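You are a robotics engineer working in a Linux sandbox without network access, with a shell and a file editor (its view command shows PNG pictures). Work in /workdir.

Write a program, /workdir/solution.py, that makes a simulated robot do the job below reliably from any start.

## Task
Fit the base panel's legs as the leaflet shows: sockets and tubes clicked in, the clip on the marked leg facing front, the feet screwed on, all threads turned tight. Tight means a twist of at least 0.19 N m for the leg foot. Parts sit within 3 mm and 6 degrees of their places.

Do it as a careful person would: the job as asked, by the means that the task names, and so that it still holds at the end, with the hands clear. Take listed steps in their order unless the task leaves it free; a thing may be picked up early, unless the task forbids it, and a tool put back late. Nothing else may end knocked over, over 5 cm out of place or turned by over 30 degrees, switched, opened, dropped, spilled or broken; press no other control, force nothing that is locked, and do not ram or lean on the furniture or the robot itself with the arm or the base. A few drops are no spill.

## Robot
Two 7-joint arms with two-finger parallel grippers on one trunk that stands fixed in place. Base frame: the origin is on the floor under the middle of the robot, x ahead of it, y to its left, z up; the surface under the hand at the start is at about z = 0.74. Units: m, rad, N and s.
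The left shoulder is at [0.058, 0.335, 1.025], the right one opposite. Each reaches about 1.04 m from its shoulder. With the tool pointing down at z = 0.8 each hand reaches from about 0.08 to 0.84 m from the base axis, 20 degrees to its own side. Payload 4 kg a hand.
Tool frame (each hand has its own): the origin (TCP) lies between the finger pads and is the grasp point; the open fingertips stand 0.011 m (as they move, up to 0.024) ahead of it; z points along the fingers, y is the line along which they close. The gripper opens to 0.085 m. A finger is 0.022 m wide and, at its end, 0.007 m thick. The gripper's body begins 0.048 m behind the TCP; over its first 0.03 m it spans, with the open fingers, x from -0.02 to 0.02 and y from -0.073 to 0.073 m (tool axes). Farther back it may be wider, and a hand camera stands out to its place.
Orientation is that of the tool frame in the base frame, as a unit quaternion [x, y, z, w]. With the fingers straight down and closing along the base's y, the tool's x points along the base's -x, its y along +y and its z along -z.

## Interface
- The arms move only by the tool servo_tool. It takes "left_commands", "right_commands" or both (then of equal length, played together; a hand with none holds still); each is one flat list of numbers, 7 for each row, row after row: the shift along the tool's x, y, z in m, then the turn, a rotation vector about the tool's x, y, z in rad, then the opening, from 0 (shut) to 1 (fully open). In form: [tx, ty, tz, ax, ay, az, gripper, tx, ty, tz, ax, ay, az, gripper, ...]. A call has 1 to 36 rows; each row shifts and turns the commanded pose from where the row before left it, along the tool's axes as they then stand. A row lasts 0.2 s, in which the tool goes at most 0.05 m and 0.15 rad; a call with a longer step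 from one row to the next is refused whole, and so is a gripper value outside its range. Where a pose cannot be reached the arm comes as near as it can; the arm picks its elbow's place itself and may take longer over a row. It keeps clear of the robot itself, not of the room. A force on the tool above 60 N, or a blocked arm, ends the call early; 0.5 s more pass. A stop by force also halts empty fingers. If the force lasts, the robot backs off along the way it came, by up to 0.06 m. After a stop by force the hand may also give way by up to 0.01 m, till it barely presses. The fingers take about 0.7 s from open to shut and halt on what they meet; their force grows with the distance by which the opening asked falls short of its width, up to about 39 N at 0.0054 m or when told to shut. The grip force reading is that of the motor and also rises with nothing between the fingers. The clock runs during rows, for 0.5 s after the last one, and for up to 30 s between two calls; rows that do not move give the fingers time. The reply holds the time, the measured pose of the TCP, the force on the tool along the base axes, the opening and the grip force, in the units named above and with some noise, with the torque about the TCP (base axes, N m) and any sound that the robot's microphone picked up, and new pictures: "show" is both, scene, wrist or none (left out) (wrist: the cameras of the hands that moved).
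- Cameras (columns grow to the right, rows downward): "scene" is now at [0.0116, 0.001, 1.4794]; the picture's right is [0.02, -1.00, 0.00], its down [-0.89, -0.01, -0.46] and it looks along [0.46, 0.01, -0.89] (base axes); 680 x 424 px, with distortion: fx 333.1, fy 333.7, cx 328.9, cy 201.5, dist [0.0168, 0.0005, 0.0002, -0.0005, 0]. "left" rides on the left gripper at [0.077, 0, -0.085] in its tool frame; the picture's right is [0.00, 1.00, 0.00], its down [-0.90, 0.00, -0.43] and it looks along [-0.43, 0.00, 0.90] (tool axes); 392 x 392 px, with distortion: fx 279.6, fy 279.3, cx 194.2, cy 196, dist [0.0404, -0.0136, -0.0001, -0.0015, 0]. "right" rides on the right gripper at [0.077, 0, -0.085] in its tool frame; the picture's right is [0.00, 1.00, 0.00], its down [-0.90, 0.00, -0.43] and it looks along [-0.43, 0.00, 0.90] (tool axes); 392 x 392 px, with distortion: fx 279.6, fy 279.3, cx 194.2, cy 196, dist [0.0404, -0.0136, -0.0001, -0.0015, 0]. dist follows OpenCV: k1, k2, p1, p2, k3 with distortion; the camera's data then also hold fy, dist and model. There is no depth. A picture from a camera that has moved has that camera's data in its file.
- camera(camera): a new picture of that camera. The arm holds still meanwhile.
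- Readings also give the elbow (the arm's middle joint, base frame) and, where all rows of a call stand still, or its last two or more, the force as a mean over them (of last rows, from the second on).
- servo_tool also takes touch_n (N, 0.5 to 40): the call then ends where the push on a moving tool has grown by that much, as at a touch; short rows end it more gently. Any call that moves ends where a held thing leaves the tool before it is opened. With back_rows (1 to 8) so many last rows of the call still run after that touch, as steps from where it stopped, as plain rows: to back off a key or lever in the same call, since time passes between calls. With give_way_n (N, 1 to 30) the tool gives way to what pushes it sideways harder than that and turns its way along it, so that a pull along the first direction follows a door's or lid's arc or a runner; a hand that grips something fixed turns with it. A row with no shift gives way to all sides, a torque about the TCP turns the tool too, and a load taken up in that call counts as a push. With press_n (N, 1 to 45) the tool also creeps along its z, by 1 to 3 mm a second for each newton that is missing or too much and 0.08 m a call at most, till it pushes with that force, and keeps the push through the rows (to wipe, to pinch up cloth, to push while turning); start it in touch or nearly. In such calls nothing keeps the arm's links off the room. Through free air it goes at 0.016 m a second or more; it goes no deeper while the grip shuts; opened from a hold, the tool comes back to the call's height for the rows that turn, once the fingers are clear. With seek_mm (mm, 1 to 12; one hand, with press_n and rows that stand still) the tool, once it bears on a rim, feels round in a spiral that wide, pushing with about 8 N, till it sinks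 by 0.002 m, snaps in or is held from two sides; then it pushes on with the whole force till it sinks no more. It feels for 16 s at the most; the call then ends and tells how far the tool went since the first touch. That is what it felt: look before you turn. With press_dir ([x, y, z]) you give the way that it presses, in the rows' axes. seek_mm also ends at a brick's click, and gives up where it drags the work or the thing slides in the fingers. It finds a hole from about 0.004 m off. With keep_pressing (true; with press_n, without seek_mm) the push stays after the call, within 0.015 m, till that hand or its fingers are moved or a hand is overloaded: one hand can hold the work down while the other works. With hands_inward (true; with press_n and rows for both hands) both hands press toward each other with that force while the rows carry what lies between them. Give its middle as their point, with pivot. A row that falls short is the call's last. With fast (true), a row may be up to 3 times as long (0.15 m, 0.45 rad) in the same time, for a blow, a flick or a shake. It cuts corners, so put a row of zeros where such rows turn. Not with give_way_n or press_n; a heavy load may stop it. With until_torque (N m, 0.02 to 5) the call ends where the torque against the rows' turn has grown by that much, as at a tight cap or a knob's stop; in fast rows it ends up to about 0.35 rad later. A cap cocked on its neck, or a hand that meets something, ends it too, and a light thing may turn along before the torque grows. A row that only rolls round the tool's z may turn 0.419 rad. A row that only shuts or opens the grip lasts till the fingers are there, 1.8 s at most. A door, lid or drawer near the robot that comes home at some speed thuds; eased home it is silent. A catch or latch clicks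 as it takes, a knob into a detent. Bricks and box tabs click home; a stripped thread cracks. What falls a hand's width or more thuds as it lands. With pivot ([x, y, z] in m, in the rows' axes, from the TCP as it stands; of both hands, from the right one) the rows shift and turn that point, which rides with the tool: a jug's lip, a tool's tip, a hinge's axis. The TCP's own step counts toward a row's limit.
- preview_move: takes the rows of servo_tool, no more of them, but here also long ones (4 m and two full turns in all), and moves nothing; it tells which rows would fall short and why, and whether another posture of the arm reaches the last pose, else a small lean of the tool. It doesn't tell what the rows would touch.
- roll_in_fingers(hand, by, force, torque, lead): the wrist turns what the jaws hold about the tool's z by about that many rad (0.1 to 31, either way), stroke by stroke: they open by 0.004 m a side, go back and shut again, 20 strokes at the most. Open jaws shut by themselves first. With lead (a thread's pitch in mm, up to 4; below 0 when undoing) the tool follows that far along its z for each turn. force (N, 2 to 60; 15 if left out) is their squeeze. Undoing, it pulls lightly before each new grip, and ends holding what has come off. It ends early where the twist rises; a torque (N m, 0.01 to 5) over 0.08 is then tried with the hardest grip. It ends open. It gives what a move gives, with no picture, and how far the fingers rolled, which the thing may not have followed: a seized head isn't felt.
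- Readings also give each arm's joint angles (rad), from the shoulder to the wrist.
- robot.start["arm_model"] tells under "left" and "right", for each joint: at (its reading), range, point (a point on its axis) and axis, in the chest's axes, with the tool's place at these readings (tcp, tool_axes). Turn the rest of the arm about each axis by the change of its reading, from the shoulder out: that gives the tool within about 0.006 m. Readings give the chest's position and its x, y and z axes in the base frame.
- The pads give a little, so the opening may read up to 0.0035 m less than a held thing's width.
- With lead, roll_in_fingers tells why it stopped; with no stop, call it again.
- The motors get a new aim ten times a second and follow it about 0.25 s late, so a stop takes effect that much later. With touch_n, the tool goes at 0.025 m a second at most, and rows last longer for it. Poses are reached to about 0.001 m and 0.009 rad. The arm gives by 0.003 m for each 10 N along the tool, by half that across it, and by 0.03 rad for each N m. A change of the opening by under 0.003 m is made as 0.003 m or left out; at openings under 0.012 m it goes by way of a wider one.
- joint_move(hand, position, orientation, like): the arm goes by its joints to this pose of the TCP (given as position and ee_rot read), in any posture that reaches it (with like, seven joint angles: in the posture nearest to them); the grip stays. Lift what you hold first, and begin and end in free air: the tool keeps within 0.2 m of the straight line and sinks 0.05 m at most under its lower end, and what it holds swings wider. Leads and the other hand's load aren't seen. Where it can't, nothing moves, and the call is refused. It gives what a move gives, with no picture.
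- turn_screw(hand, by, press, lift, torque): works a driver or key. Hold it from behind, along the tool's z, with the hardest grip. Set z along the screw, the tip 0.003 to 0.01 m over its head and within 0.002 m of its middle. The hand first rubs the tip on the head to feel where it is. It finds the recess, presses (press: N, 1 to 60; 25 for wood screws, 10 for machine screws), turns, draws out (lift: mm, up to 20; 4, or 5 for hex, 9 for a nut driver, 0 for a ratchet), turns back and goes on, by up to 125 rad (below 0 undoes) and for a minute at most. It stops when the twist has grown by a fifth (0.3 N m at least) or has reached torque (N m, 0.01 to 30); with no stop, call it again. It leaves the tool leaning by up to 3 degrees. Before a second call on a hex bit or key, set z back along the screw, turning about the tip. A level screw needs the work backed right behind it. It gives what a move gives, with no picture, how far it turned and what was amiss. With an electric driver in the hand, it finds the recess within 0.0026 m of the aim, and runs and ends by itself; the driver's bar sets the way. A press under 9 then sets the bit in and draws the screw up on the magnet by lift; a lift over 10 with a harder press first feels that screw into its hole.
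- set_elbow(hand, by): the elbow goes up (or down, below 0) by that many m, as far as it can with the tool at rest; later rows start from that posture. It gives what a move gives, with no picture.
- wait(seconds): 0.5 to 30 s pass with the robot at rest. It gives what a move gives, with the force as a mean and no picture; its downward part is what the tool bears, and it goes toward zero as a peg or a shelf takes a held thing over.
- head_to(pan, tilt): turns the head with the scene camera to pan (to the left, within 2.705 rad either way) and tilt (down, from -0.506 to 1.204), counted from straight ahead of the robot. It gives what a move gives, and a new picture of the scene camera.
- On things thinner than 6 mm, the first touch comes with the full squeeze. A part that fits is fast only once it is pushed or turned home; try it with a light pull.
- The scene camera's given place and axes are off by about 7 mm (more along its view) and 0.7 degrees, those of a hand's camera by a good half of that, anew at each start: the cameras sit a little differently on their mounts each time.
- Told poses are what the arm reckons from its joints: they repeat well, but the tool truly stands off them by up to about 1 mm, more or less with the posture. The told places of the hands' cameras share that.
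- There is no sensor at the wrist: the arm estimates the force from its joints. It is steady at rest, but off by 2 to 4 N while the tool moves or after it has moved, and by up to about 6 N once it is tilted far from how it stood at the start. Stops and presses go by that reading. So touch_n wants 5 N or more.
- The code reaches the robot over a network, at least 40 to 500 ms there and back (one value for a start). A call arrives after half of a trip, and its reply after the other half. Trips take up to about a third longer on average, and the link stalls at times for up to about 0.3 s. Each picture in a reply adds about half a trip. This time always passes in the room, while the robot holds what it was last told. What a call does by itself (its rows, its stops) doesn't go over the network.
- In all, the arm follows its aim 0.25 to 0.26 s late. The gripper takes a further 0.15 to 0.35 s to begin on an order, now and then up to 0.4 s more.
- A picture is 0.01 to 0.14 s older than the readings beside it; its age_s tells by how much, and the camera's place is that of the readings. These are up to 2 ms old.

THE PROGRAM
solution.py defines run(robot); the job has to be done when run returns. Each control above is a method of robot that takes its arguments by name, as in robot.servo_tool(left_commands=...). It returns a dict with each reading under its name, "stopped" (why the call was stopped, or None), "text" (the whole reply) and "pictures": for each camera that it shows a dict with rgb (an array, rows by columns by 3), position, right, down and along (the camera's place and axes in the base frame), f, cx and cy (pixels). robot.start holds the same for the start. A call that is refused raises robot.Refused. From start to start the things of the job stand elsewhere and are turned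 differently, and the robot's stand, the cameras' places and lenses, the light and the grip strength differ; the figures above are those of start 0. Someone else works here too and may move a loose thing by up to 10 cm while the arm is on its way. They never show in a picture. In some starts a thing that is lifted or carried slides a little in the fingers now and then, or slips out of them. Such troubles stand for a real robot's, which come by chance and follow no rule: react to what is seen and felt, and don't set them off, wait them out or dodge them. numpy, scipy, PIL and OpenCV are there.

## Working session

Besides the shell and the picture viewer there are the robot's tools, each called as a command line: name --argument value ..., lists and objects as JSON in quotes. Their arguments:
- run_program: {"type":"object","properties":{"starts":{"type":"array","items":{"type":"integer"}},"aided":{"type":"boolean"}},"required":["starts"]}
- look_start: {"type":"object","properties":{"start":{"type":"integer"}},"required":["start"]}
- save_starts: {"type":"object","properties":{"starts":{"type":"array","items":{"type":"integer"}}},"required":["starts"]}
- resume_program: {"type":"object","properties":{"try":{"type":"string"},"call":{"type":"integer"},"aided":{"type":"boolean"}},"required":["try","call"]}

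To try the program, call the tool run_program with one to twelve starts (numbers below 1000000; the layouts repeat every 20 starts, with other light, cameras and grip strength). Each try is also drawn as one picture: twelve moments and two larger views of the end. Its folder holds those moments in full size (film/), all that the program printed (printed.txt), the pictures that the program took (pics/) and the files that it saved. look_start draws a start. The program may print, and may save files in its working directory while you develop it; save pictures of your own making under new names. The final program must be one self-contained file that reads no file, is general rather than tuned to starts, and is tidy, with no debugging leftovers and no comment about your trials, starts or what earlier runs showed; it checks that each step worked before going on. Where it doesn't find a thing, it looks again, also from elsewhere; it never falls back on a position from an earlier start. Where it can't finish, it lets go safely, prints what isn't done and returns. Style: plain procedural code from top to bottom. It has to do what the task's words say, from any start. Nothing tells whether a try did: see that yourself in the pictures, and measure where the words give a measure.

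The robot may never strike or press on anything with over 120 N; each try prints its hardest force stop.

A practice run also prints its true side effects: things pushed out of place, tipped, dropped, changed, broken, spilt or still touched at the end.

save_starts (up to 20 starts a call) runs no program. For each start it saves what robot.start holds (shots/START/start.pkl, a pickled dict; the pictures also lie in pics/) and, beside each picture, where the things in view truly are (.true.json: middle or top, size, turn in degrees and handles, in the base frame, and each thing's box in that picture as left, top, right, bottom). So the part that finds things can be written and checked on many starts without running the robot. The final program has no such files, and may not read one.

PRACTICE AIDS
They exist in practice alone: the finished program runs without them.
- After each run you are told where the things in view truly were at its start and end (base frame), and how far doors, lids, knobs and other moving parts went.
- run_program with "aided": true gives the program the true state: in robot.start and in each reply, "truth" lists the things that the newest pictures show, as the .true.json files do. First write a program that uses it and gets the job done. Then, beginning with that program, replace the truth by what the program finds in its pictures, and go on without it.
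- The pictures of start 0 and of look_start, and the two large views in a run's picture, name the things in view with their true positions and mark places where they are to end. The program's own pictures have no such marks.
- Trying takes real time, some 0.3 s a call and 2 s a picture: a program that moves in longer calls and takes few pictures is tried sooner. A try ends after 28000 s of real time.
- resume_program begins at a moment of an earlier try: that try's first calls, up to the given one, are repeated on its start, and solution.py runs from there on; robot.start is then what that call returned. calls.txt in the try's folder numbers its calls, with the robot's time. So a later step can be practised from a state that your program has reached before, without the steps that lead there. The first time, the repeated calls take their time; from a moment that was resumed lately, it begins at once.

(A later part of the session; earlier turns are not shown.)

```bash
cd /workdir && cat src/f_reach.py src/g_plan.py src/h_move.py
```

```text
# ---------------------------------------------------------------- reach and clearance

UPPER_ARM, FOREARM, HAND_LENGTH = 0.4215, 0.3145, 0.3095
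NEAREST, FARTHEST = 0.25, 0.727
FULL_OPENING = 0.085
LENS, SIGHT = np.array([0.077, 0.0, -0.085]), np.array([-0.431, 0.0, 0.902])

# Balls (x, y, z, radius) that wrap a carried part.
WRAPS = {
    "socket": [(0, 0, 0.01, 0.023)] + [(x, y, 0.002, 0.012) for x in (-0.02, 0.02) for y in (-0.02, 0.02)],
    "tube": [(0, 0, z, 0.018) for z in np.linspace(0.012, 0.088, 5)],
    "clip": [(0, 0, 0.009, 0.022), (-0.013, -0.036, 0.011, 0.014), (0.013, -0.036, 0.011, 0.014)],
    "foot": [(0, 0, 0.01, 0.012), (0, 0, 0.04, 0.03)],
}


def wrist_span(hand, tools):
    shoulder = state["chest"] + (0.058, 0.335 * SIDE[hand], 0)
    return tools[..., :3, 3] - HAND_LENGTH * tools[..., :3, 2] - shoulder


def posture(hand, tools, swivel=0.3):
    """Shoulder-to-wrist distance and the three wrist joints for tool poses, with the elbow up and swung out."""
    fingers, closing, span = tools[..., :3, 2], tools[..., :3, 1], wrist_span(hand, tools)
    reach = norm(span, axis=-1, keepdims=True)
    along = span / reach
    up = unit(UP - along * along[..., 2:])
    outward = np.cos(swivel) * up + np.sin(swivel) * SIDE[hand] * np.cross(up, along)
    ahead = np.clip((reach ** 2 + UPPER_ARM ** 2 - FOREARM ** 2) / (2 * reach), -UPPER_ARM, UPPER_ARM)
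    forearm = unit(span - ahead * along - np.sqrt(UPPER_ARM ** 2 - ahead ** 2) * outward)
    elbow_hinge, wrist_hinge = np.cross(along, outward), unit(np.cross(fingers, forearm))

    def angle(a, b, axis):
        return np.arctan2((np.cross(a, b) * axis).sum(axis=-1), (a * b).sum(axis=-1))

    bend = np.arccos(np.clip((forearm * fingers).sum(axis=-1), -1, 1))
    return reach[..., 0], angle(elbow_hinge, wrist_hinge, forearm), bend, SIDE[hand] * angle(wrist_hinge, closing, fingers)


def burden(value, easy, limit):
    """0 up to the easy value, rising ever more steeply toward the limit, and infinite beyond it."""
    share = np.maximum((value - easy) / (limit - easy), 0)
    return np.where(share > 1, np.inf, share ** 2 + 2 * share ** 16)


def strain(hand, tools, any_roll=False):
    """How hard the tool poses are for the arm: 0 for easy, infinite for out of reach."""
    total = burden(wrist_span(hand, tools)[..., 0], 0.16, 0.08)
    for swivel in (0.1, 0.45):
        reach, twist, bend, roll = posture(hand, tools, swivel)
        total = total + 0.5 * (burden(reach, 0.69, FARTHEST + 0.001) + burden(reach, 0.28, NEAREST - 0.001)
                               + burden(bend, 1.8, 2.0) + burden(bend, 0.4, 0.12) + burden(np.abs(twist), 1.5, 2.5)
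                               + (0 if any_roll else burden(np.abs(roll), 2.3, 2.9)))
    return total


def hand_balls(width, held=None):
    """Balls (x, y, z, radius) in the tool's frame that wrap the hand, the wrist, the cameras and a held part."""
    y, tip = width / 2, fingertip(width)
    half = [(x, y + 0.00375, tip - z, 0.00375) for x in (-0.0078, 0, 0.0078) for z in (0.0034, 0.013, 0.023, 0.033)]
    half += [(0, y + 0.008, tip - 0.018, 0.007), (0, 0.03, -0.085, 0.028), (0.058, 0.025, -0.17, 0.028)]
    half += [(side * x, *rest) for side in (-1, 1) for x, *rest in (
        (0.006, y + 0.011, tip - 0.032, 0.009), (0.008, y + 0.015, tip - 0.048, 0.013),
        (0.006, 0.6 * y + 0.03, -0.06, 0.017), (0.008, 0.022, -0.056, 0.013), (0.008, 0.007, -0.056, 0.013))]
    middle = [(0, 0, -0.105, 0.04), (0, 0, -0.14, 0.047), (0, 0, -0.19, 0.048), (0, 0, -0.24, 0.05), (0, 0, -0.3, 0.06),
              (0.085, 0, -0.098, 0.024), (0.055, 0, -0.12, 0.022)]
    balls = np.vstack([half, np.array(half) * (1, -1, 1, 1), middle])
    if held is not None:
        wrap_balls = np.array(WRAPS[held["kind"]], float)
        balls = np.vstack([balls, np.c_[apply(held["grip"], wrap_balls[:, :3]), wrap_balls[:, 3]]])
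    return balls


def part_obstacles(part):
    """A part as boxes and cylinders; a socket's ribs and pegs are left out."""
    obstacles = []
    for solid in SOLIDS[part["kind"]][:2 if part["kind"] == "socket" else None]:
        low, high = solid.min(axis=0), solid.max(axis=0)
        obstacles.append(dict(pose=part["pose"] @ shift(*(low + high) / 2), half=(high - low) / 2, round=len(solid) > 8))
    return obstacles


def obstacles(parts=None):
    """All that stands on the table, with these parts (the known ones by default), and the table itself."""
    table = dict(pose=shift(z=state["table"] - 1), half=np.array([5.0, 5.0, 1.0]))
    parts = known_parts() if parts is None else parts
    return [table, panel_box()] + state["boards"] + state["furniture"] + [o for p in parts for o in part_obstacles(p)]


def clearance(balls, tools, things):
    """For each tool pose, the least gap between the balls and the things; gaps over 0.06 m count as 0.06 m."""
    points = apply(tools, balls[:, :3]).astype(np.float32)
    least = np.full(points.shape[:-1], 0.06, np.float32)
    for thing in things:
        near = ((points - thing["pose"][:3, 3].astype(np.float32)) ** 2).sum(axis=-1) < (norm(thing["half"]) + 0.12) ** 2
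        local = np.abs(apply(inv(thing["pose"]), points[near]))
        if thing.get("round"):
            excess = np.c_[np.hypot(local[:, 0], local[:, 1]), local[:, 2]] - thing["half"][1:]
        else:
            excess = local - thing["half"]
        gap = norm(np.maximum(excess, 0), axis=1) + np.minimum(excess.max(axis=1), 0)
        least[near] = np.minimum(least[near], gap - np.broadcast_to(balls[:, 3], near.shape)[near])
    return least.min(axis=-1)


def share_in_sight(tools, points, balls):
    """For each tool pose, the share of the points that its camera has in the picture and that no ball hides."""
    rays, centres = apply(inv(tools), points) - LENS, balls[:, :3] - LENS
    along = unit(rays) @ centres.T
    hidden = (along > 0.03) & (along < norm(rays, axis=-1)[..., None])
    hidden &= (centres ** 2).sum(axis=1) - along ** 2 < balls[:, 3] ** 2
    return ((unit(rays) @ SIGHT > np.cos(0.56)) & ~hidden.any(axis=-1)).mean(axis=-1)


def lean_and_twist(pose):
    """A tool's orientation as a lean away from straight down after a twist about the vertical."""
    lean = unit(np.cross(-UP, pose[:3, 2])) * slant(pose)
    return lean, heading(turn(-lean) @ pose[:3, :3] @ DOWN)


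def glide(start, end, turns=0, step=0.035):
    """Poses from one (left out) to another, with that many extra turns about the vertical."""
    (lean0, twist0), (lean1, twist1) = lean_and_twist(start), lean_and_twist(end)
    twist = wrap(twist1 - twist0) + 2 * np.pi * turns
    count = max(norm((end - start)[:3, 3]) / step, (abs(twist) + norm(lean1 - lean0)) / 0.14)
    share = np.linspace(0, 1, int(count) + 2)[1:, None]
    return frame(turn(lean0 + share * (lean1 - lean0)) @ turn(UP * (twist0 + share * twist)) @ DOWN,
                 start[:3, 3] + share * (end - start)[:3, 3])


def within_reach(hand, tools):
    """The tool poses, moved level toward or away from the shoulder where they lie out of reach."""
    span = wrist_span(hand, tools)
    level = norm(span[:, :2], axis=1)
    limits = [np.sqrt(np.maximum(limit ** 2 - span[:, 2] ** 2, 0.03)) for limit in (NEAREST, FARTHEST)]
    tools = tools.copy()
    tools[:, :2, 3] += span[:, :2] * (np.clip(level, *limits) / level - 1)[:, None]
    return tools


def find_route(hand, start, goal, roll, balls):
    """The easiest free way for the tool: straight, or up, across and down, if need be by an easy posture."""
    things = obstacles()
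    margin = min(0.015, clearance(balls, np.array([start, goal]), things).min() - 0.003)
    top, best = max(start[2, 3], goal[2, 3]), (np.inf, None)
    for by_hub, height in itertools.product((False, True), [None] + [top + rise for rise in (0, 0.04, 0.08, 0.13, 0.2)]):
        ends = [end if height is None else shift(z=height - end[2, 3]) @ end for end in (start, goal)]
        for turns in (0, -1, 1):
            across = glide(*ends, turns)
            if by_hub:
                hub = shift(0.42, 0.2 * SIDE[hand], across[len(across) // 2, 2, 3])
                hub = hub @ spin(lean_and_twist(across[len(across) // 2])[1]) @ frame(DOWN)
                across = np.concatenate([glide(ends[0], hub), glide(hub, ends[1])])
            path = np.concatenate([glide(start, ends[0]), ends[:1], across, ends[1:], glide(ends[1], goal)])
            path = np.concatenate([within_reach(hand, path[:-1]), [goal]])
            rolls = np.unwrap(posture(hand, np.concatenate([[start], path]))[3])
            rolls += roll - rolls[0] - wrap(roll - rolls[0])
            cost = 0.02 * len(path) + np.minimum(strain(hand, path, any_roll=True), 6).max()
            cost += 30 * max(np.abs(rolls[3:]).max() - max(2.8, abs(rolls[0])), 0)
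            if cost < best[0] and abs(rolls[-1]) < np.pi:
                gaps = clearance(balls, path, things)
                cost += ramp(gaps, 0.035, 0.015).sum() * 0.05
                if cost < best[0] and gaps.min() > margin:
                    best = (cost, path)
    return best[1] if best[0] < 12 else None


# ---------------------------------------------------------------- choosing grasps

# Where the pads take a part: the point between them in the part's frame, how far behind the fingertips
# it lies, the part's width there, the turns of the grasp round its axis in degrees, and a cost.
# A makeshift hold serves to move the part, but not to fit it.
MAKESHIFT = 3
ANY_TURN, SQUARE_TURNS = range(0, 360, 15), range(0, 360, 90)
HOLDS = {
    "socket": [((0, 0, 0.0185), 0.012, 0.042, SQUARE_TURNS, 0), ((0, 0, 0.022), 0.012, 0.042, SQUARE_TURNS, 0.2),
               ((0, 0, 0.02), 0.006, 0.042, SQUARE_TURNS, 0.6), ((0, 0, 0.002), 0.01, 0.056, SQUARE_TURNS, MAKESHIFT)],
    "tube": [((0, 0, 0.064), 0.019, 0.033, ANY_TURN, 0), ((0, 0, 0.078), 0.019, 0.033, ANY_TURN, 0.1),
             ((0, 0, 0.064), 0.007, 0.033, ANY_TURN, 0.3), ((0, 0, 0.048), 0.007, 0.033, ANY_TURN, 0.6),
             ((0, 0, 0.08), 0.007, 0.033, ANY_TURN, 0.6), ((0, 0, 0.022), 0.007, 0.032, ANY_TURN, MAKESHIFT)],
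    "clip": [((0, -0.0097, 0.014), 0.009, 0.0605, (0, 180), 0), ((0, -0.038, 0.014), 0.009, 0.044, (90, 270), MAKESHIFT)],
    "foot": [((0, 0, 0.0455), 0.016, 0.058, ANY_TURN, 0), ((0, 0, 0.0455), 0.009, 0.058, ANY_TURN, 0.3),
             ((0, 0, 0.028), 0.007, 0.035, ANY_TURN, MAKESHIFT)],
}
SPARE_OPENING = 0.014
MOUTH_HEIGHT = {"socket": 0.01, "tube": 0.023, "clip": 0.077, "foot": 0.022}
CLIP_DROP = 0.016
HOVER = 0.025
APPROACH = 0.07
AWKWARD, DETOUR = 4.5, 2.0


def upright_roll(part):
    """The part's pose, with a round part rolled about its axis so that its y axis lies level."""
    pose = part["pose"]
    if part["kind"] in ("tube", "foot") and 0.05 < tilt(pose) < np.pi - 0.05:
        return pose @ spin(np.arctan2(pose[2, 1], pose[2, 0]))
    return pose


def grasps(part, hands, others, spare=SPARE_OPENING):
    """Ways to take the part: the hand, the part's pose in the tool's frame, its width there and a cost.

    Where there is no room for the fingers, they come less widely opened.
    """
    pose, things, found = upright_roll(part), obstacles(others), []
    for point, depth, width, turns, cost in HOLDS[part["kind"]]:
        rolls, leans, _ = np.radians(block(turns, range(-180, 180, 6), (0,))).T
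        tools = pose @ shift(*point) @ spin(rolls) @ frame(DOWN) @ pitch(-leans) @ shift(z=depth - fingertip(width))
        tools = tools[(tools[:, 2, 2] < -0.45) & (np.abs(tools[:, 2, 1]) < 0.25 + 0.2 * (part["kind"] == "socket"))]
        for hand in hands:
            costs = cost + np.maximum(strain(hand, tools), strain(hand, shift(z=APPROACH) @ tools))
            ways, costs = tools[np.isfinite(costs)], costs[np.isfinite(costs)]
            if not len(ways):
                continue
            balls = hand_balls(width + spare)
            descent = np.array([shift(z=rise) @ ways for rise in (0, 0.015, 0.03, 0.05, APPROACH)])
            costs += burden(clearance(balls, descent, things[1:]).min(axis=0), 0.012, 0.002)
            costs += 0.2 * burden(np.minimum(clearance(balls, descent, part_obstacles(part)).min(axis=0),
                                             clearance(hand_balls(width), ways, things[:1])), 0.003, 0.0015)
            costs += slant(ways) ** 2 + 4 * np.abs(ways[:, 2, 1])
            found += [dict(hand=hand, tool=way, grip=inv(way) @ pose, width=width, spare=spare, cost=total,
                           fits=cost < MAKESHIFT) for way, total in zip(ways, costs) if np.isfinite(total)]
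    if not found and spare == SPARE_OPENING:
        return grasps(part, hands, others, spare / 2)
    return sorted(found, key=lambda grasp: grasp["cost"])


def placing_costs(hand, tools, width, rise, things):
    """The cost of bringing the tool down to each of these poses from that far above, and of letting go there."""
    costs = np.maximum(strain(hand, tools), strain(hand, shift(z=rise) @ tools))
    ok = np.isfinite(costs)
    if ok.any():
        descent = np.array([shift(z=share * rise) @ tools[ok] for share in (0, 0.5, 1)])
        costs[ok] += burden(clearance(hand_balls(width + SPARE_OPENING), descent, things).min(axis=0), 0.02, 0.004)
    return costs


def fittings(kind, leg, grasp):
    """The turns of the part about its leg in which this grasp can fit it, with their costs."""
    turns = np.radians(np.arange(0, 360, {"socket": 180, "clip": 360}.get(kind, 15)))
    seats = seat(kind, leg) @ shift(z=CLIP_DROP * (kind == "clip")) @ spin(turns)
    tools = seats @ inv(grasp["grip"])
    things = obstacles([part for part in known_parts() if part.get("leg") != leg])[2:]
    costs = placing_costs(grasp["hand"], tools, grasp["width"], MOUTH_HEIGHT[kind] + HOVER, things)
    body = hand_balls(grasp["width"])
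    costs += burden(clearance(body[body[:, 2] < -0.05], tools, [panel_box()]), 0.02, 0.008)
    eyes = apply(tools, [LENS])[:, 0]
    beyond = seats[:, :3, 3] + unit((seats[:, :3, 3] - eyes) * (1, 1, 0)) * 0.07
    costs += 0.4 * np.array([not covers(panel_box(), point) for point in beyond])
    return turns, costs + 3 * slant(tools) ** 2


def free_spots(hand, others):
    """Level places with room around them, on the table or on the panel, the handiest first."""
    spots = block(np.arange(0.28, 0.6, 0.03), np.arange(-0.48, 0.49, 0.03), (0,))
    spots[:, 2] = [supports(spot)[0] for spot in spots]
    rings = np.vstack([disc(radius, 0.01)[::2] for radius in (0.01, 0.04, 0.07)])
    free = clearance(np.c_[rings, np.full(len(rings), 0.006)], frame(pos=spots), obstacles(others)) > 0.002
    level = [all(covers(state["top"], edge) and covers(panel_box(), edge) == covers(panel_box(), spot)
                 for edge in spot + disc(0.07, 0)[::6]) for spot in spots]
    spots = spots[free & level]
    return spots[np.argsort(norm(spots[:, :2] - (0.42, 0.2 * SIDE[hand]), axis=1))][:40:4]


def regrasp_costs(kind, grasp, poses, things):
    """The cost of taking the part up again from each of these poses, with the hand leaning halfway toward its axis."""
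    fingers = -unit(1.1 * UP + poses[:, :3, 2])
    across = unit(np.cross((poses @ inv(grasp["grip"]))[:, :3, 1], fingers))
    tools = frame(np.stack([across, np.cross(fingers, across), fingers], axis=-1), apply(poses, [HOLDS[kind][0][0]])[:, 0])
    return np.minimum(*(placing_costs(grasp["hand"], way, grasp["width"], APPROACH, things)
                        for way in (tools, tools @ spin(np.pi))))


def restings(kind, grasp, spots, others):
    """The poses in which this grasp can put the part down, with costs that favour an easy next grasp."""
    poses = []
    for roll, lean, _, _ in RESTS[kind]:
        rest = settle(kind, Rotation.from_euler("xy", (roll, lean), degrees=True).as_matrix(), np.zeros(3), 0)
        rolled = rest @ spin(np.radians(np.arange(0, 360, {"socket": 180, "clip": 360}.get(kind, 5))))
        tools = rolled @ inv(grasp["grip"])
        best = np.argmin(tools[:, 2, 2] + 3 * np.abs(tools[:, 2, 1]))
        if tools[best, 2, 2] < -0.4:
            poses += [shift(*spot) @ turned @ rolled[best] for spot in spots for turned in spin(np.arange(12) * np.pi / 6)]
    if not poses:
        return [None], np.array([np.inf])
    poses, things = np.array(poses), obstacles(others)[2:]
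    tools, tilts = poses @ inv(grasp["grip"]), np.arccos(np.clip(poses[:, 2, 2], -1, 1))
    costs = placing_costs(grasp["hand"], tools, grasp["width"], APPROACH, things)
    costs += 0.2 * burden(clearance(hand_balls(grasp["width"]), tools, obstacles([])[:2]), 0.003, 0.0015)
    return poses, costs + slant(tools) ** 2 + 2 * tilts + np.minimum(regrasp_costs(kind, grasp, poses, things), 3)


def choose_grasp(part, legs, hands, near=None):
    """The cheapest grasp with which the part can go straight to one of these legs, or None.

    Where there is none, or only an awkward one, the grasp is for putting the part down in a better way, and
    has no leg. A grasp near a given tool pose is preferred, and one near a grasp that has failed is avoided.
    """
    kind, others = part["kind"], [other for other in known_parts() if other is not part]
    options = grasps(part, hands, others)
    for grasp in options:
        grasp["cost"] += 0.6 * (grasp["hand"] != state["hand"])
        grasp["cost"] += 0 if near is None else np.dot((20, 2), apart(near, grasp["tool"]))
        grasp["cost"] += 1.5 * sum(np.dot((30, 1.5), apart(failed, grasp["tool"])) < 1 for failed in state["failed"])
    options.sort(key=lambda grasp: grasp["cost"])
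    best = dict(total=np.inf)
    for grasp in options:
        lean = slant(grasp["grip"])
        if grasp["fits"] and lean < 1.65 and grasp["cost"] + 3 * lean ** 2 < best["total"]:
            for leg in legs:
                total = grasp["cost"] + fittings(kind, leg, grasp)[1].min()
                best = dict(grasp, leg=leg, total=total) if total < best["total"] else best
    if best["total"] > AWKWARD:
        spots, tried = {hand: free_spots(hand, others) for hand in hands}, set()
        hopes = [DETOUR + grasp["cost"] + min(slant(grasp["grip"]) ** 2, np.pi) for grasp in options]
        for hope, grasp in sorted(zip(hopes, options), key=lambda pair: pair[0]):
            way = (grasp["hand"], *grasp["grip"][:3, 2:].round(3).ravel())
            if hope < best["total"] and way not in tried and len(tried) < 80:
                tried.add(way)
                total = DETOUR + grasp["cost"] + restings(kind, grasp, spots[grasp["hand"]], others)[1].min()
                best = dict(grasp, leg=None, total=total) if total < best["total"] else best
    return best if np.isfinite(best["total"]) else None
# ---------------------------------------------------------------- moving; one hand works while the other is parked

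# Places high over the table for the left hand: x, y, the twist in degrees, and the arm's posture there.
READY = (0.42, 0.32, 70, [-0.39, 0.66, -1.0, 1.43, 0.56, 1.35, 1.3])
PARKED = (0.27, 0.62, 120, [-1.3, 0.1, -0.4, 1.75, 0.0, 1.3, 1.7])
SAFE_HEIGHT = 1.08


def call(control, **arguments):
    robot = state["robot"]
    try:
        reply = getattr(robot, control)(**arguments)
    except robot.Refused as refusal:
        raise Setback(f"{control} was refused ({refusal})") from None
    state["reading"].update(reply)
    state["clicked"] |= "heard: snap" in reply["text"]
    held = state["held"]
    if held and ("left the tool" in (reply.get("stopped") or "")
                 or state["reading"][held["hand"] + "_grip_width"] < held["width"] - 0.015):
        state.update(held=None, aim=tool_pose() if state["hand"] else None)
        raise Setback(f"the {held['kind']} has slipped out of the fingers")
    return reply


def reading(name):
    return np.asarray(state["reading"][f"{state['hand']}_{name}"])


def tool_pose():
    return frame(Rotation.from_quat(reading("ee_rot")).as_matrix(), reading("position"))


def balls_now():
    return hand_balls(state["held"]["width"] if state["held"] else state["opening"], state["held"])


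def aim_after(asked, stopped):
    """The pose that the next rows start from. Friction leaves the measured orientation off it by a little."""
    tool = tool_pose()
    lag = rotvec(asked[:3, :3].T @ tool[:3, :3])
    reset = norm(lag) > 0.02 or "measured one" in (stopped or "")
    return frame(asked[:3, :3] @ turn(lag * (1 if reset else 0.15)), tool[:3, 3])


def play(poses, **options):
    """Leads the tool through the poses, a row each. Returns why it stopped early, or None."""
    for first in range(0, len(poses), 36):
        chain = np.concatenate([[state["aim"]], poses[first:first + 36]])
        steps = inv(chain[:-1]) @ chain[1:]
        rows = np.c_[steps[:, :3, 3], rotvec(steps[:, :3, :3]), np.full(len(steps), state["opening"] / FULL_OPENING)]
        stopped = call("servo_tool", **{state["hand"] + "_commands": rows.ravel().tolist()}, **options)["stopped"]
        state["aim"] = aim_after(chain[-1], stopped)
        if stopped:
            return stopped
    return None


def set_grip(width):
    state["opening"] = min(width, FULL_OPENING)
    play([state["aim"]])


def slide(goal, step=0.025, **options):
    """Moves the tool straight to the goal and lets it come to rest. Returns why it stopped early, or None."""
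    return play(np.concatenate([glide(state["aim"], goal, step=step), [goal]]), **options)


def rise(height, step=0.025):
    slide(within_reach(state["hand"], np.array([shift(z=height) @ state["aim"]]))[0], step)


def go(goal):
    """Takes the tool to the goal through free air."""
    for _ in range(3):
        route = find_route(state["hand"], state["aim"], goal, reading("joint angles")[6], balls_now())
        if route is None:
            raise Setback("there is no free way for the hand")
        legs = zip([state["aim"], *route], [*route, goal])
        if "force" in (play(np.concatenate([glide(start, end, step=0.048) for start, end in legs])) or ""):
            raise Setback("the hand has bumped into something")
        distance, angle = apart(goal, tool_pose())
        if distance < 0.006 and angle < 0.03:
            return
    raise Setback("the hand has fallen short of its goal")


def easiest(tools, costs, balls):
    """The cheapest of these tool poses among those that are in reach and in free air."""
    costs = costs + strain(state["hand"], tools) + burden(clearance(balls, tools, obstacles()), 0.03, 0.008)
    if not np.isfinite(costs.min()):
        raise Setback("the hand has no room there")
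    return tools[costs.argmin()]


def station(place):
    (x, y, twist, _), side = place, SIDE[state["hand"]]
    return shift(x, y * side, SAFE_HEIGHT) @ spin(np.radians(twist) * side) @ frame(DOWN)


def swing_to(place):
    """Takes the arm to a station by its joints, which also sets its elbow right."""
    tool = station(place)
    call("joint_move", hand=state["hand"], position=tool[:3, 3].tolist(),
         orientation=Rotation.from_matrix(tool[:3, :3]).as_quat().tolist(), like=place[3])
    state["aim"] = aim_after(tool, None)


def withdraw():
    """Takes the working hand up and away from the things on the table."""
    try:
        go(station(READY))
    except Setback:
        rise(max(SAFE_HEIGHT - state["aim"][2, 3], 0))


def park():
    """Takes the working hand, if there is one, out of the way to the robot's side."""
    if state["hand"]:
        withdraw()
        swing_to(PARKED)
        state["hand"] = None


def use_hand(hand):
    """Makes this the working hand; unless it holds a part, it opens as it moves."""
    if hand != state["hand"]:
        park()
        state["hand"] = hand
        swing_to(READY)
    elif reading("joint angles")[1] < 0:
        withdraw()
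        swing_to(READY)
    if not state["held"]:
        state["opening"] = FULL_OPENING
```

```bash
cd /workdir && cat src/i_look.py src/z_run.py
```

```text
# ---------------------------------------------------------------- looking

SEARCH_PLACES = [(0.3, 0.5), (0.58, 0.5), (0.62, 0.3), (0.3, 0.3), (0.3, 0.08), (0.52, 0.08)]


def look():
    hand = state["hand"]
    return make_view(hand, call("camera", camera=hand)["pictures"][hand], tool_pose(), float(reading("grip_width")))


def look_over_table():
    park()
    return make_view("scene", call("camera", camera="scene")["pictures"]["scene"])


def look_at(target, bearings, dip=25, distance=0.22):
    """A view of the target along one of these bearings, about that many degrees off the vertical."""
    options = block(np.atleast_1d(bearings), np.radians((0, -20, 20, -45, 45)), np.radians((0, -10, 10)))
    options = np.vstack([np.c_[options, np.full(len(options), extra)] for extra in (0, 0.05)])
    bearing, swerve, nod, extra = options.T
    tools = (shift(*target) @ spin(bearing + swerve) @ pitch(np.arctan2(-SIGHT[0], SIGHT[2]) - np.radians(dip) - nod)
             @ frame(DOWN, (0, 0, 0)) @ frame(pos=-LENS - np.outer(distance + extra, SIGHT)))
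    sight = [(*LENS + SIGHT * along, 0.002) for along in np.arange(0.04, distance - 0.075, 0.02)]
    costs = 2 * np.abs(swerve) + 3 * np.abs(nod) + 8 * extra + 0.15 * apart(state["aim"], tools)[1]
    go(easiest(tools, costs, np.vstack([balls_now(), sight])))
    return look()


def looks_at(stations):
    """The views from those of these stations that the hand can get to."""
    views = []
    for station in stations:
        with suppress(Setback):
            views.append(look_at(*station))
    return views


def sweep(places):
    side = SIDE[state["hand"]]
    return looks_at(((x, y, state["table"] + 0.02), np.radians(70) * side, 15, 0.36) for x, y in places)


def find_panel(scene):
    """Finds the panel in a picture of the scene camera; a panel that has not moved keeps its finer pose."""
    guess = guess_panel(scene)
    if state["panel"] is not None:
        options = [state["panel"]] + ([] if guess is None else [guess])
        options = [fit_panel([scene], option, 0.01, (10, 6, 3, 2, 1.5)) for option in options]
        pose = max(options, key=lambda option: option[1])[0]
        if np.dot((1, 0.15), apart(pose, state["panel"])) > 0.003:
            state["panel"] = pose
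    elif guess is not None:
        state["panel"] = fit_pose([scene], panel_faces(), guess, [0.02, 0.02, 0, 0, 0, 0.1])[0]


def map_table(scene, views=()):
    leaflet = find_leaflet(scene)
    state["furniture"] = [leaflet] if leaflet else []
    state["top"], cartons = find_table(scene)
    state["furniture"] += cartons
    update_parts([scene, *views])
    state["boards"] = find_boards(scene)


def first_survey():
    """Finds the panel and the parts, and with the panel as a gauge, how the three cameras sit on their mounts."""
    for pan, nod in ((0, 1.05), (0, 0.85), (0.4, 1.0), (-0.4, 1.0)):
        call("head_to", pan=pan, tilt=nod)
        scene = look_over_table()
        find_panel(scene)
        if state["panel"] is not None:
            break
    else:
        raise Setback("the panel is not in sight")
    map_table(scene)
    middle, gauges, views = state["panel"][:3, 3], [scene], []
    for hand in sorted(SIDE, key=lambda hand: sum(SIDE[hand] * middle_of(part)[1] > 0 for part in state["loose"] if part["kind"] == "socket")):
        use_hand(hand)
        side = SIDE[hand]
        views += sweep((x, middle[1] + 0.35 * side) for x in (0.33, 0.55))
        corner = min(apply(state["panel"], LEGS), key=lambda leg: norm(leg[:2] - (0.36, 0.12 * side)))
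        gauges += looks_at([(middle, np.radians(90) * side, 10, 0.4)]
                           + [(corner, np.radians(bearing) * side, dip) for bearing, dip in ((190, 25), (100, 35), (10, 25))])
    share = calibrate([masked(view, parts_mask(view, state["loose"], 8)) for view in gauges])
    state["marked"] = marked_leg(gauges[::-1])
    if share < 0.4 or state["marked"] is None or len(state["mounts"]) < 3:
        state.update(mounts={}, marked=None, loose=[])
        raise Setback("the pictures of the panel don't agree")
    map_table(scene, views + gauges[1:])


def survey(kind, thorough):
    """Looks the table over again; if asked, or if a part of this kind is missing, from the hands too."""
    scene = look_over_table()
    find_panel(scene)
    for leg in open_legs(kind) if kind != "socket" and not state["held"] else []:
        offset = standing(scene, kind, leg)
        if offset is not None and state["pending"] is None:
            state["fitted"][kind, leg], state["pending"] = offset, (kind, leg)
    map_table(scene)
    for hand, side in SIDE.items():
        missing = sum(part["kind"] == kind for part in state["loose"]) < unfitted(kind)
        if (thorough or missing) and not state["held"]:
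            use_hand(hand)
            update_parts([scene, *sweep((x, y * side) for x, y in SEARCH_PLACES)])


def fit_panel(views, pose, spread, reaches):
    """Fits the panel's place on the table to its marks and the parts on it.

    Also returns how many points of their outlines fit, and how many are in sight.
    """
    def moved(steps):
        return nudge(pose, np.r_[steps[:2], 0, 0, 0, steps[2]], pose[:3, 3])

    def seen(steps, view):
        return inv(camera_pose(view)) @ moved(steps)

    parts = [dict(part, pose=pose @ inv(state["panel"]) @ part["pose"]) for part in fitted_parts()]
    legs = black_solids(parts, pose)
    sightings = []
    for view in views:
        view = masked(view, parts_mask(view, state["loose"] + held_parts(view), 4))
        sightings += [(masked(view, parts_mask(view, parts, 4)), panel_faces(), partial(seen, view=view)),
                      (view, [("black", legs)], partial(seen, view=view))]
    steps, share, count = fit_outlines(sightings, (spread, spread, 6 * spread), reaches)
    in_sight = sum(len(outline(view, solids, place(steps))[0]) for view, faces, place in sightings for _, solids in faces)
    return moved(steps), count * ramp(share, 0.2, 0.5), in_sight


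def black_solids(parts, pose):
    """The solids of the black parts that show above the panel, in the frame of this pose."""
    return [apply(inv(pose) @ part["pose"], solid) for part in parts if part["kind"] != "clip"
            for solid in SOLIDS[part["kind"]] if solid[:, 2].min() >= 0]


def track_panel(view):
    """Follows the panel, which lies loose and shifts a little as it is worked on."""
    near = fit_panel([view], state["panel"], 0.002, (4, 3, 2, 1.5))
    far = fit_panel([view], state["panel"], 0.01, (24, 16, 10, 6, 3, 2, 1.5))
    pose, count, _ = far if far[1] > 1.1 * near[1] else near
    if count > 30:
        state["panel"] = pose
    elif near[2] > 80:
        raise Setback("the panel is not where it was")


def standing(view, kind, leg):
    """The offset from its seat in which this kind of part stands on this leg, or None if the view shows none."""
    home, offset = seat(kind, leg), state["fitted"].get((kind, leg), shift(z=ENTRY_HEIGHT[kind]))
    bare = (kind, "socket") if kind == "clip" else (kind,)
    others = [part for part in known_parts() if part.get("leg") != leg or part["kind"] not in bare]
    spread = (0.0004, 0.0004, 0.005, 0.005, 0.005, 0.1 if kind == "clip" else 0.01)
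    part = refit(dict(kind=kind, pose=home @ offset), [view], others, spread)
    if part is None or part["merit"] < 0.55:
        return None
    offset = inv(home) @ part["pose"]
    return shift(z=offset[2, 3]) @ spin(heading(offset) * (kind == "clip"))


def see_seat(view, kind, leg):
    """The seat of this kind of part on this leg, measured on what is there to take it."""
    track_panel(view)
    others = [part for part in known_parts() if part.get("leg") != leg or part["kind"] == "clip"]
    view, home = masked(view, parts_mask(view, others + held_parts(view), 4)), seat(kind, leg)
    solids = black_solids([part for part in fitted_parts() if part["leg"] == leg], home)
    solids = solids or [disc(0.005, 0, x) for x in (-PEG_X, PEG_X)]
    return fit_pose([view], [("black", solids)], home, (0.001, 0.001, 0, 0, 0, 0), (3, 2, 1.5))[0]


def held_parts(view):
    held = state["held"]
    return [dict(kind=held["kind"], pose=view["tool"] @ held["grip"])] if held and view["tool"] is not None else []


def see_grip(view):
    """Measures how the held part sits in the fingers; it may have slid or turned."""
    held, tool = state["held"], view["tool"]
    kind = held["kind"]
    view = masked(view, parts_mask(view, [part for part in known_parts() if part["kind"] != "clip"], 2))
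    pads = np.array([0.0, 0.0, 0.008])
    spread = np.array([0.001, 0.0003, 0.001, 0.005, 0.015, 0.005 if kind == "clip" else 0.05])

    def fit(slip, looseness, reaches):
        start = tool @ nudge(held["grip"], slip, pads)
        return fit_pose([view], faces_of(kind, start), start, spread * (looseness, 1, looseness, 1, looseness, 1),
                        reaches, tool[:3, :3], apply(inv(start) @ tool, [pads])[0])

    slips = np.diag([0.006, 0, 0.008, 0, 0.15, 0.1 * (kind == "socket")])
    slips = np.unique(np.vstack([slips, -slips]), axis=0)
    still = fit(np.zeros(6), 1, (6, 4, 3, 2, 1.5))
    slid = max((fit(slip, 5, (10, 8, 6, 4, 3, 2, 1.5)) for slip in slips), key=lambda found: found[2])
    pose, _, count = slid if slid[2] > 1.2 * still[2] else still
    if count > 15:
        held["grip"] = inv(tool) @ pose


def way_round(view, part):
    """1 if the view shows the tube's open end where its pose has it, -1 if it is the other way round, else 0."""
    eye = camera_pose(view)[:3, 3]
    end = 0.1 * (apply(inv(part["pose"]), [eye])[0, 2] > 0.05)
    sight = eye - apply(part["pose"], [(0, 0, end)])[0]
    in_front = [other for other in known_parts() if norm(middle_of(other) - eye) < norm(sight) + 0.02
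                and norm(middle_of(other) - middle_of(part)) > 0.02]
    view = masked(view, parts_mask(view, in_front, 1))
    bore, rim = (project(view, apply(part["pose"], points)) for points in (lathe((0.003, end), (0.007, end)), disc(0.0137, end)))
    bore, rim = (-sample(view["black"], pixels[~is_hidden(view, pixels)]) for pixels in (bore, rim))
    if np.sign(end - 0.05) * unit(sight) @ part["pose"][:3, 2] < 0.3 or len(bore) < 60 or len(rim) < 20:
        return 0
    return 1 if (np.percentile(bore, 25) < 0.55 * np.percentile(rim, 30)) == (end > 0) else -1


def reversed_tube(part):
    return part["pose"] @ shift(z=0.1) @ pitch(np.pi)


def locate(part, views):
    """The loose part as these views show it, if it still stands about where it stood."""
    update_parts(views)
    found = [other for other in state["loose"] if other["kind"] == part["kind"] and norm(middle_of(other) - middle_of(part)) < 0.04]
    found = min(found, key=lambda other: norm(middle_of(other) - middle_of(part)), default=None)
    if found is not None:
        others = [other for other in known_parts() if other is not found]
        found.update(refit(found, views, others, (0.003, 0.003, 0.002, 0.04, 0.04, 0.1) if len(views) > 1 else RESTING) or {})
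        check = refit(found, views[-1:], others, (0.0005, 0.0005, 0.0005, 0.005, 0.005, 0.005))
        if check is not None and check["merit"] > 0.5:
            if part["kind"] == "tube" and sum(way_round(view, found) for view in views) < 0:
                found["pose"] = reversed_tube(found)
            return found
    raise Setback(f"the {part['kind']} is not where it was")


def see_pegs(view, place):
    """Sets the held socket's pegs, and those of its neighbours, along the holes that it has left in its board."""
    def darkness(pose):
        holes = project(view, apply(pose, np.vstack([disc(0.002, 0, x) for x in (-PEG_X, PEG_X)])))
        return np.median(sample(view["black"], holes))

    if darkness(place @ spin(np.pi / 2)) > darkness(place) + 0.1:
        place, state["held"]["grip"] = place @ spin(np.pi / 2), state["held"]["grip"] @ spin(np.pi / 2)
    for part in state["loose"]:
        if part["kind"] == "socket" and tilt(part["pose"]) < 0.1 and abs(wrap(heading(part["pose"]) - heading(place), np.pi)) > np.pi / 4:
            part["pose"] = part["pose"] @ spin(np.pi / 2)


# ---------------------------------------------------------------- the job

def make_room(kind):
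    """Moves a loose part aside that lies close to one of this kind, so that the fingers get at that."""
    pairs = [(norm(middle_of(other) - middle_of(part)), other) for part in state["loose"] if part["kind"] == kind
             for other in state["loose"] if other is not part]
    for distance, part in sorted(pairs, key=lambda pair: pair[0]):
        grasp = choose_grasp(part, [], list(SIDE)) if distance < 0.09 else None
        if grasp is not None:
            take(part, [], grasp)
            put_down()
            return
    raise Setback(f"no {kind} is in sight and in reach")


def fit_next(kind):
    """Takes one more part of this kind to a leg; those that lie awkwardly go first, while there is a choice of legs."""
    legs = open_legs(kind)
    plans = [(choose_grasp(part, legs, list(SIDE)), part) for part in state["loose"] if part["kind"] == kind]
    plans = [(grasp["total"] - 6 * (grasp["leg"] is not None and tilt(part["pose"]) > 0.5), grasp, part)
             for grasp, part in plans if grasp is not None]
    if not plans:
        make_room(kind)
        return
    _, grasp, part = min(plans, key=lambda plan: plan[0])
    state["failed"].append(grasp["tool"])
    take(part, legs, grasp)
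    state["failed"].pop()
    place(legs)


def back_off():
    """Gets the working hand clear after a setback; a part that stands on its leg is left there."""
    if state["hand"]:
        if state["held"] and state["pending"]:
            let_go()
        elif not state["held"] and state["opening"] == 0:
            set_grip(0.065)
        rise(APPROACH if state["aim"][2, 3] < SAFE_HEIGHT - APPROACH else 0)


def empty_hand():
    if state["held"]:
        use_hand(state["held"]["hand"])
        put_down()


def undone():
    """The kinds of the parts that are not yet fast, in the leaflet's order."""
    return [kind for kind in COUNT for _ in range(unfitted(kind) + (kind in (state["pending"] or ())))]


def work():
    """Fits one part after another; after a setback it looks the table over and goes on from what it sees."""
    setbacks, upset = 0, False
    for _ in range(70):
        if not undone() or setbacks > 6:
            break
        kind = undone()[0]
        try:
            if upset:
                back_off()
            if state["marked"] is None:
                first_survey()
            elif upset:
                survey(kind, thorough=setbacks % 3 == 2)
                empty_hand()
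            upset = False
            if state["pending"] is None:
                fit_next(kind)
            if state["pending"] is not None:
                make_fast(*state["pending"])
                setbacks = 0
            if not undone():
                check_clip()
        except Setback as setback:
            print(f"Setback: {setback}.")
            setbacks, upset = setbacks + 1, True


def run(robot):
    state.update(robot=robot, reading=dict(robot.start), chest=np.array(robot.start["chest position"]), table=0.74,
                 mounts={}, casts={}, panel=None, top=None, marked=None, furniture=[], boards=[], loose=[],
                 fitted={}, pending=None, failed=[], hand=None, held=None, opening=FULL_OPENING, clicked=False)
    for hand in SIDE:
        state["hand"] = hand
        state["aim"] = tool_pose()
        slide(shift(-0.08, 0, SAFE_HEIGHT - state["aim"][2, 3]) @ state["aim"])
        swing_to(PARKED)
    state["hand"] = None

    work()

    for step in (back_off, empty_hand, park):
        with suppress(Setback):
            step()
    missing = ", ".join(f"{undone().count(kind)} x {kind}" for kind in COUNT if kind in undone())
    print(f"Not fitted: {missing}." if missing else "All sockets, tubes, the clip and the feet are fitted.")
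```

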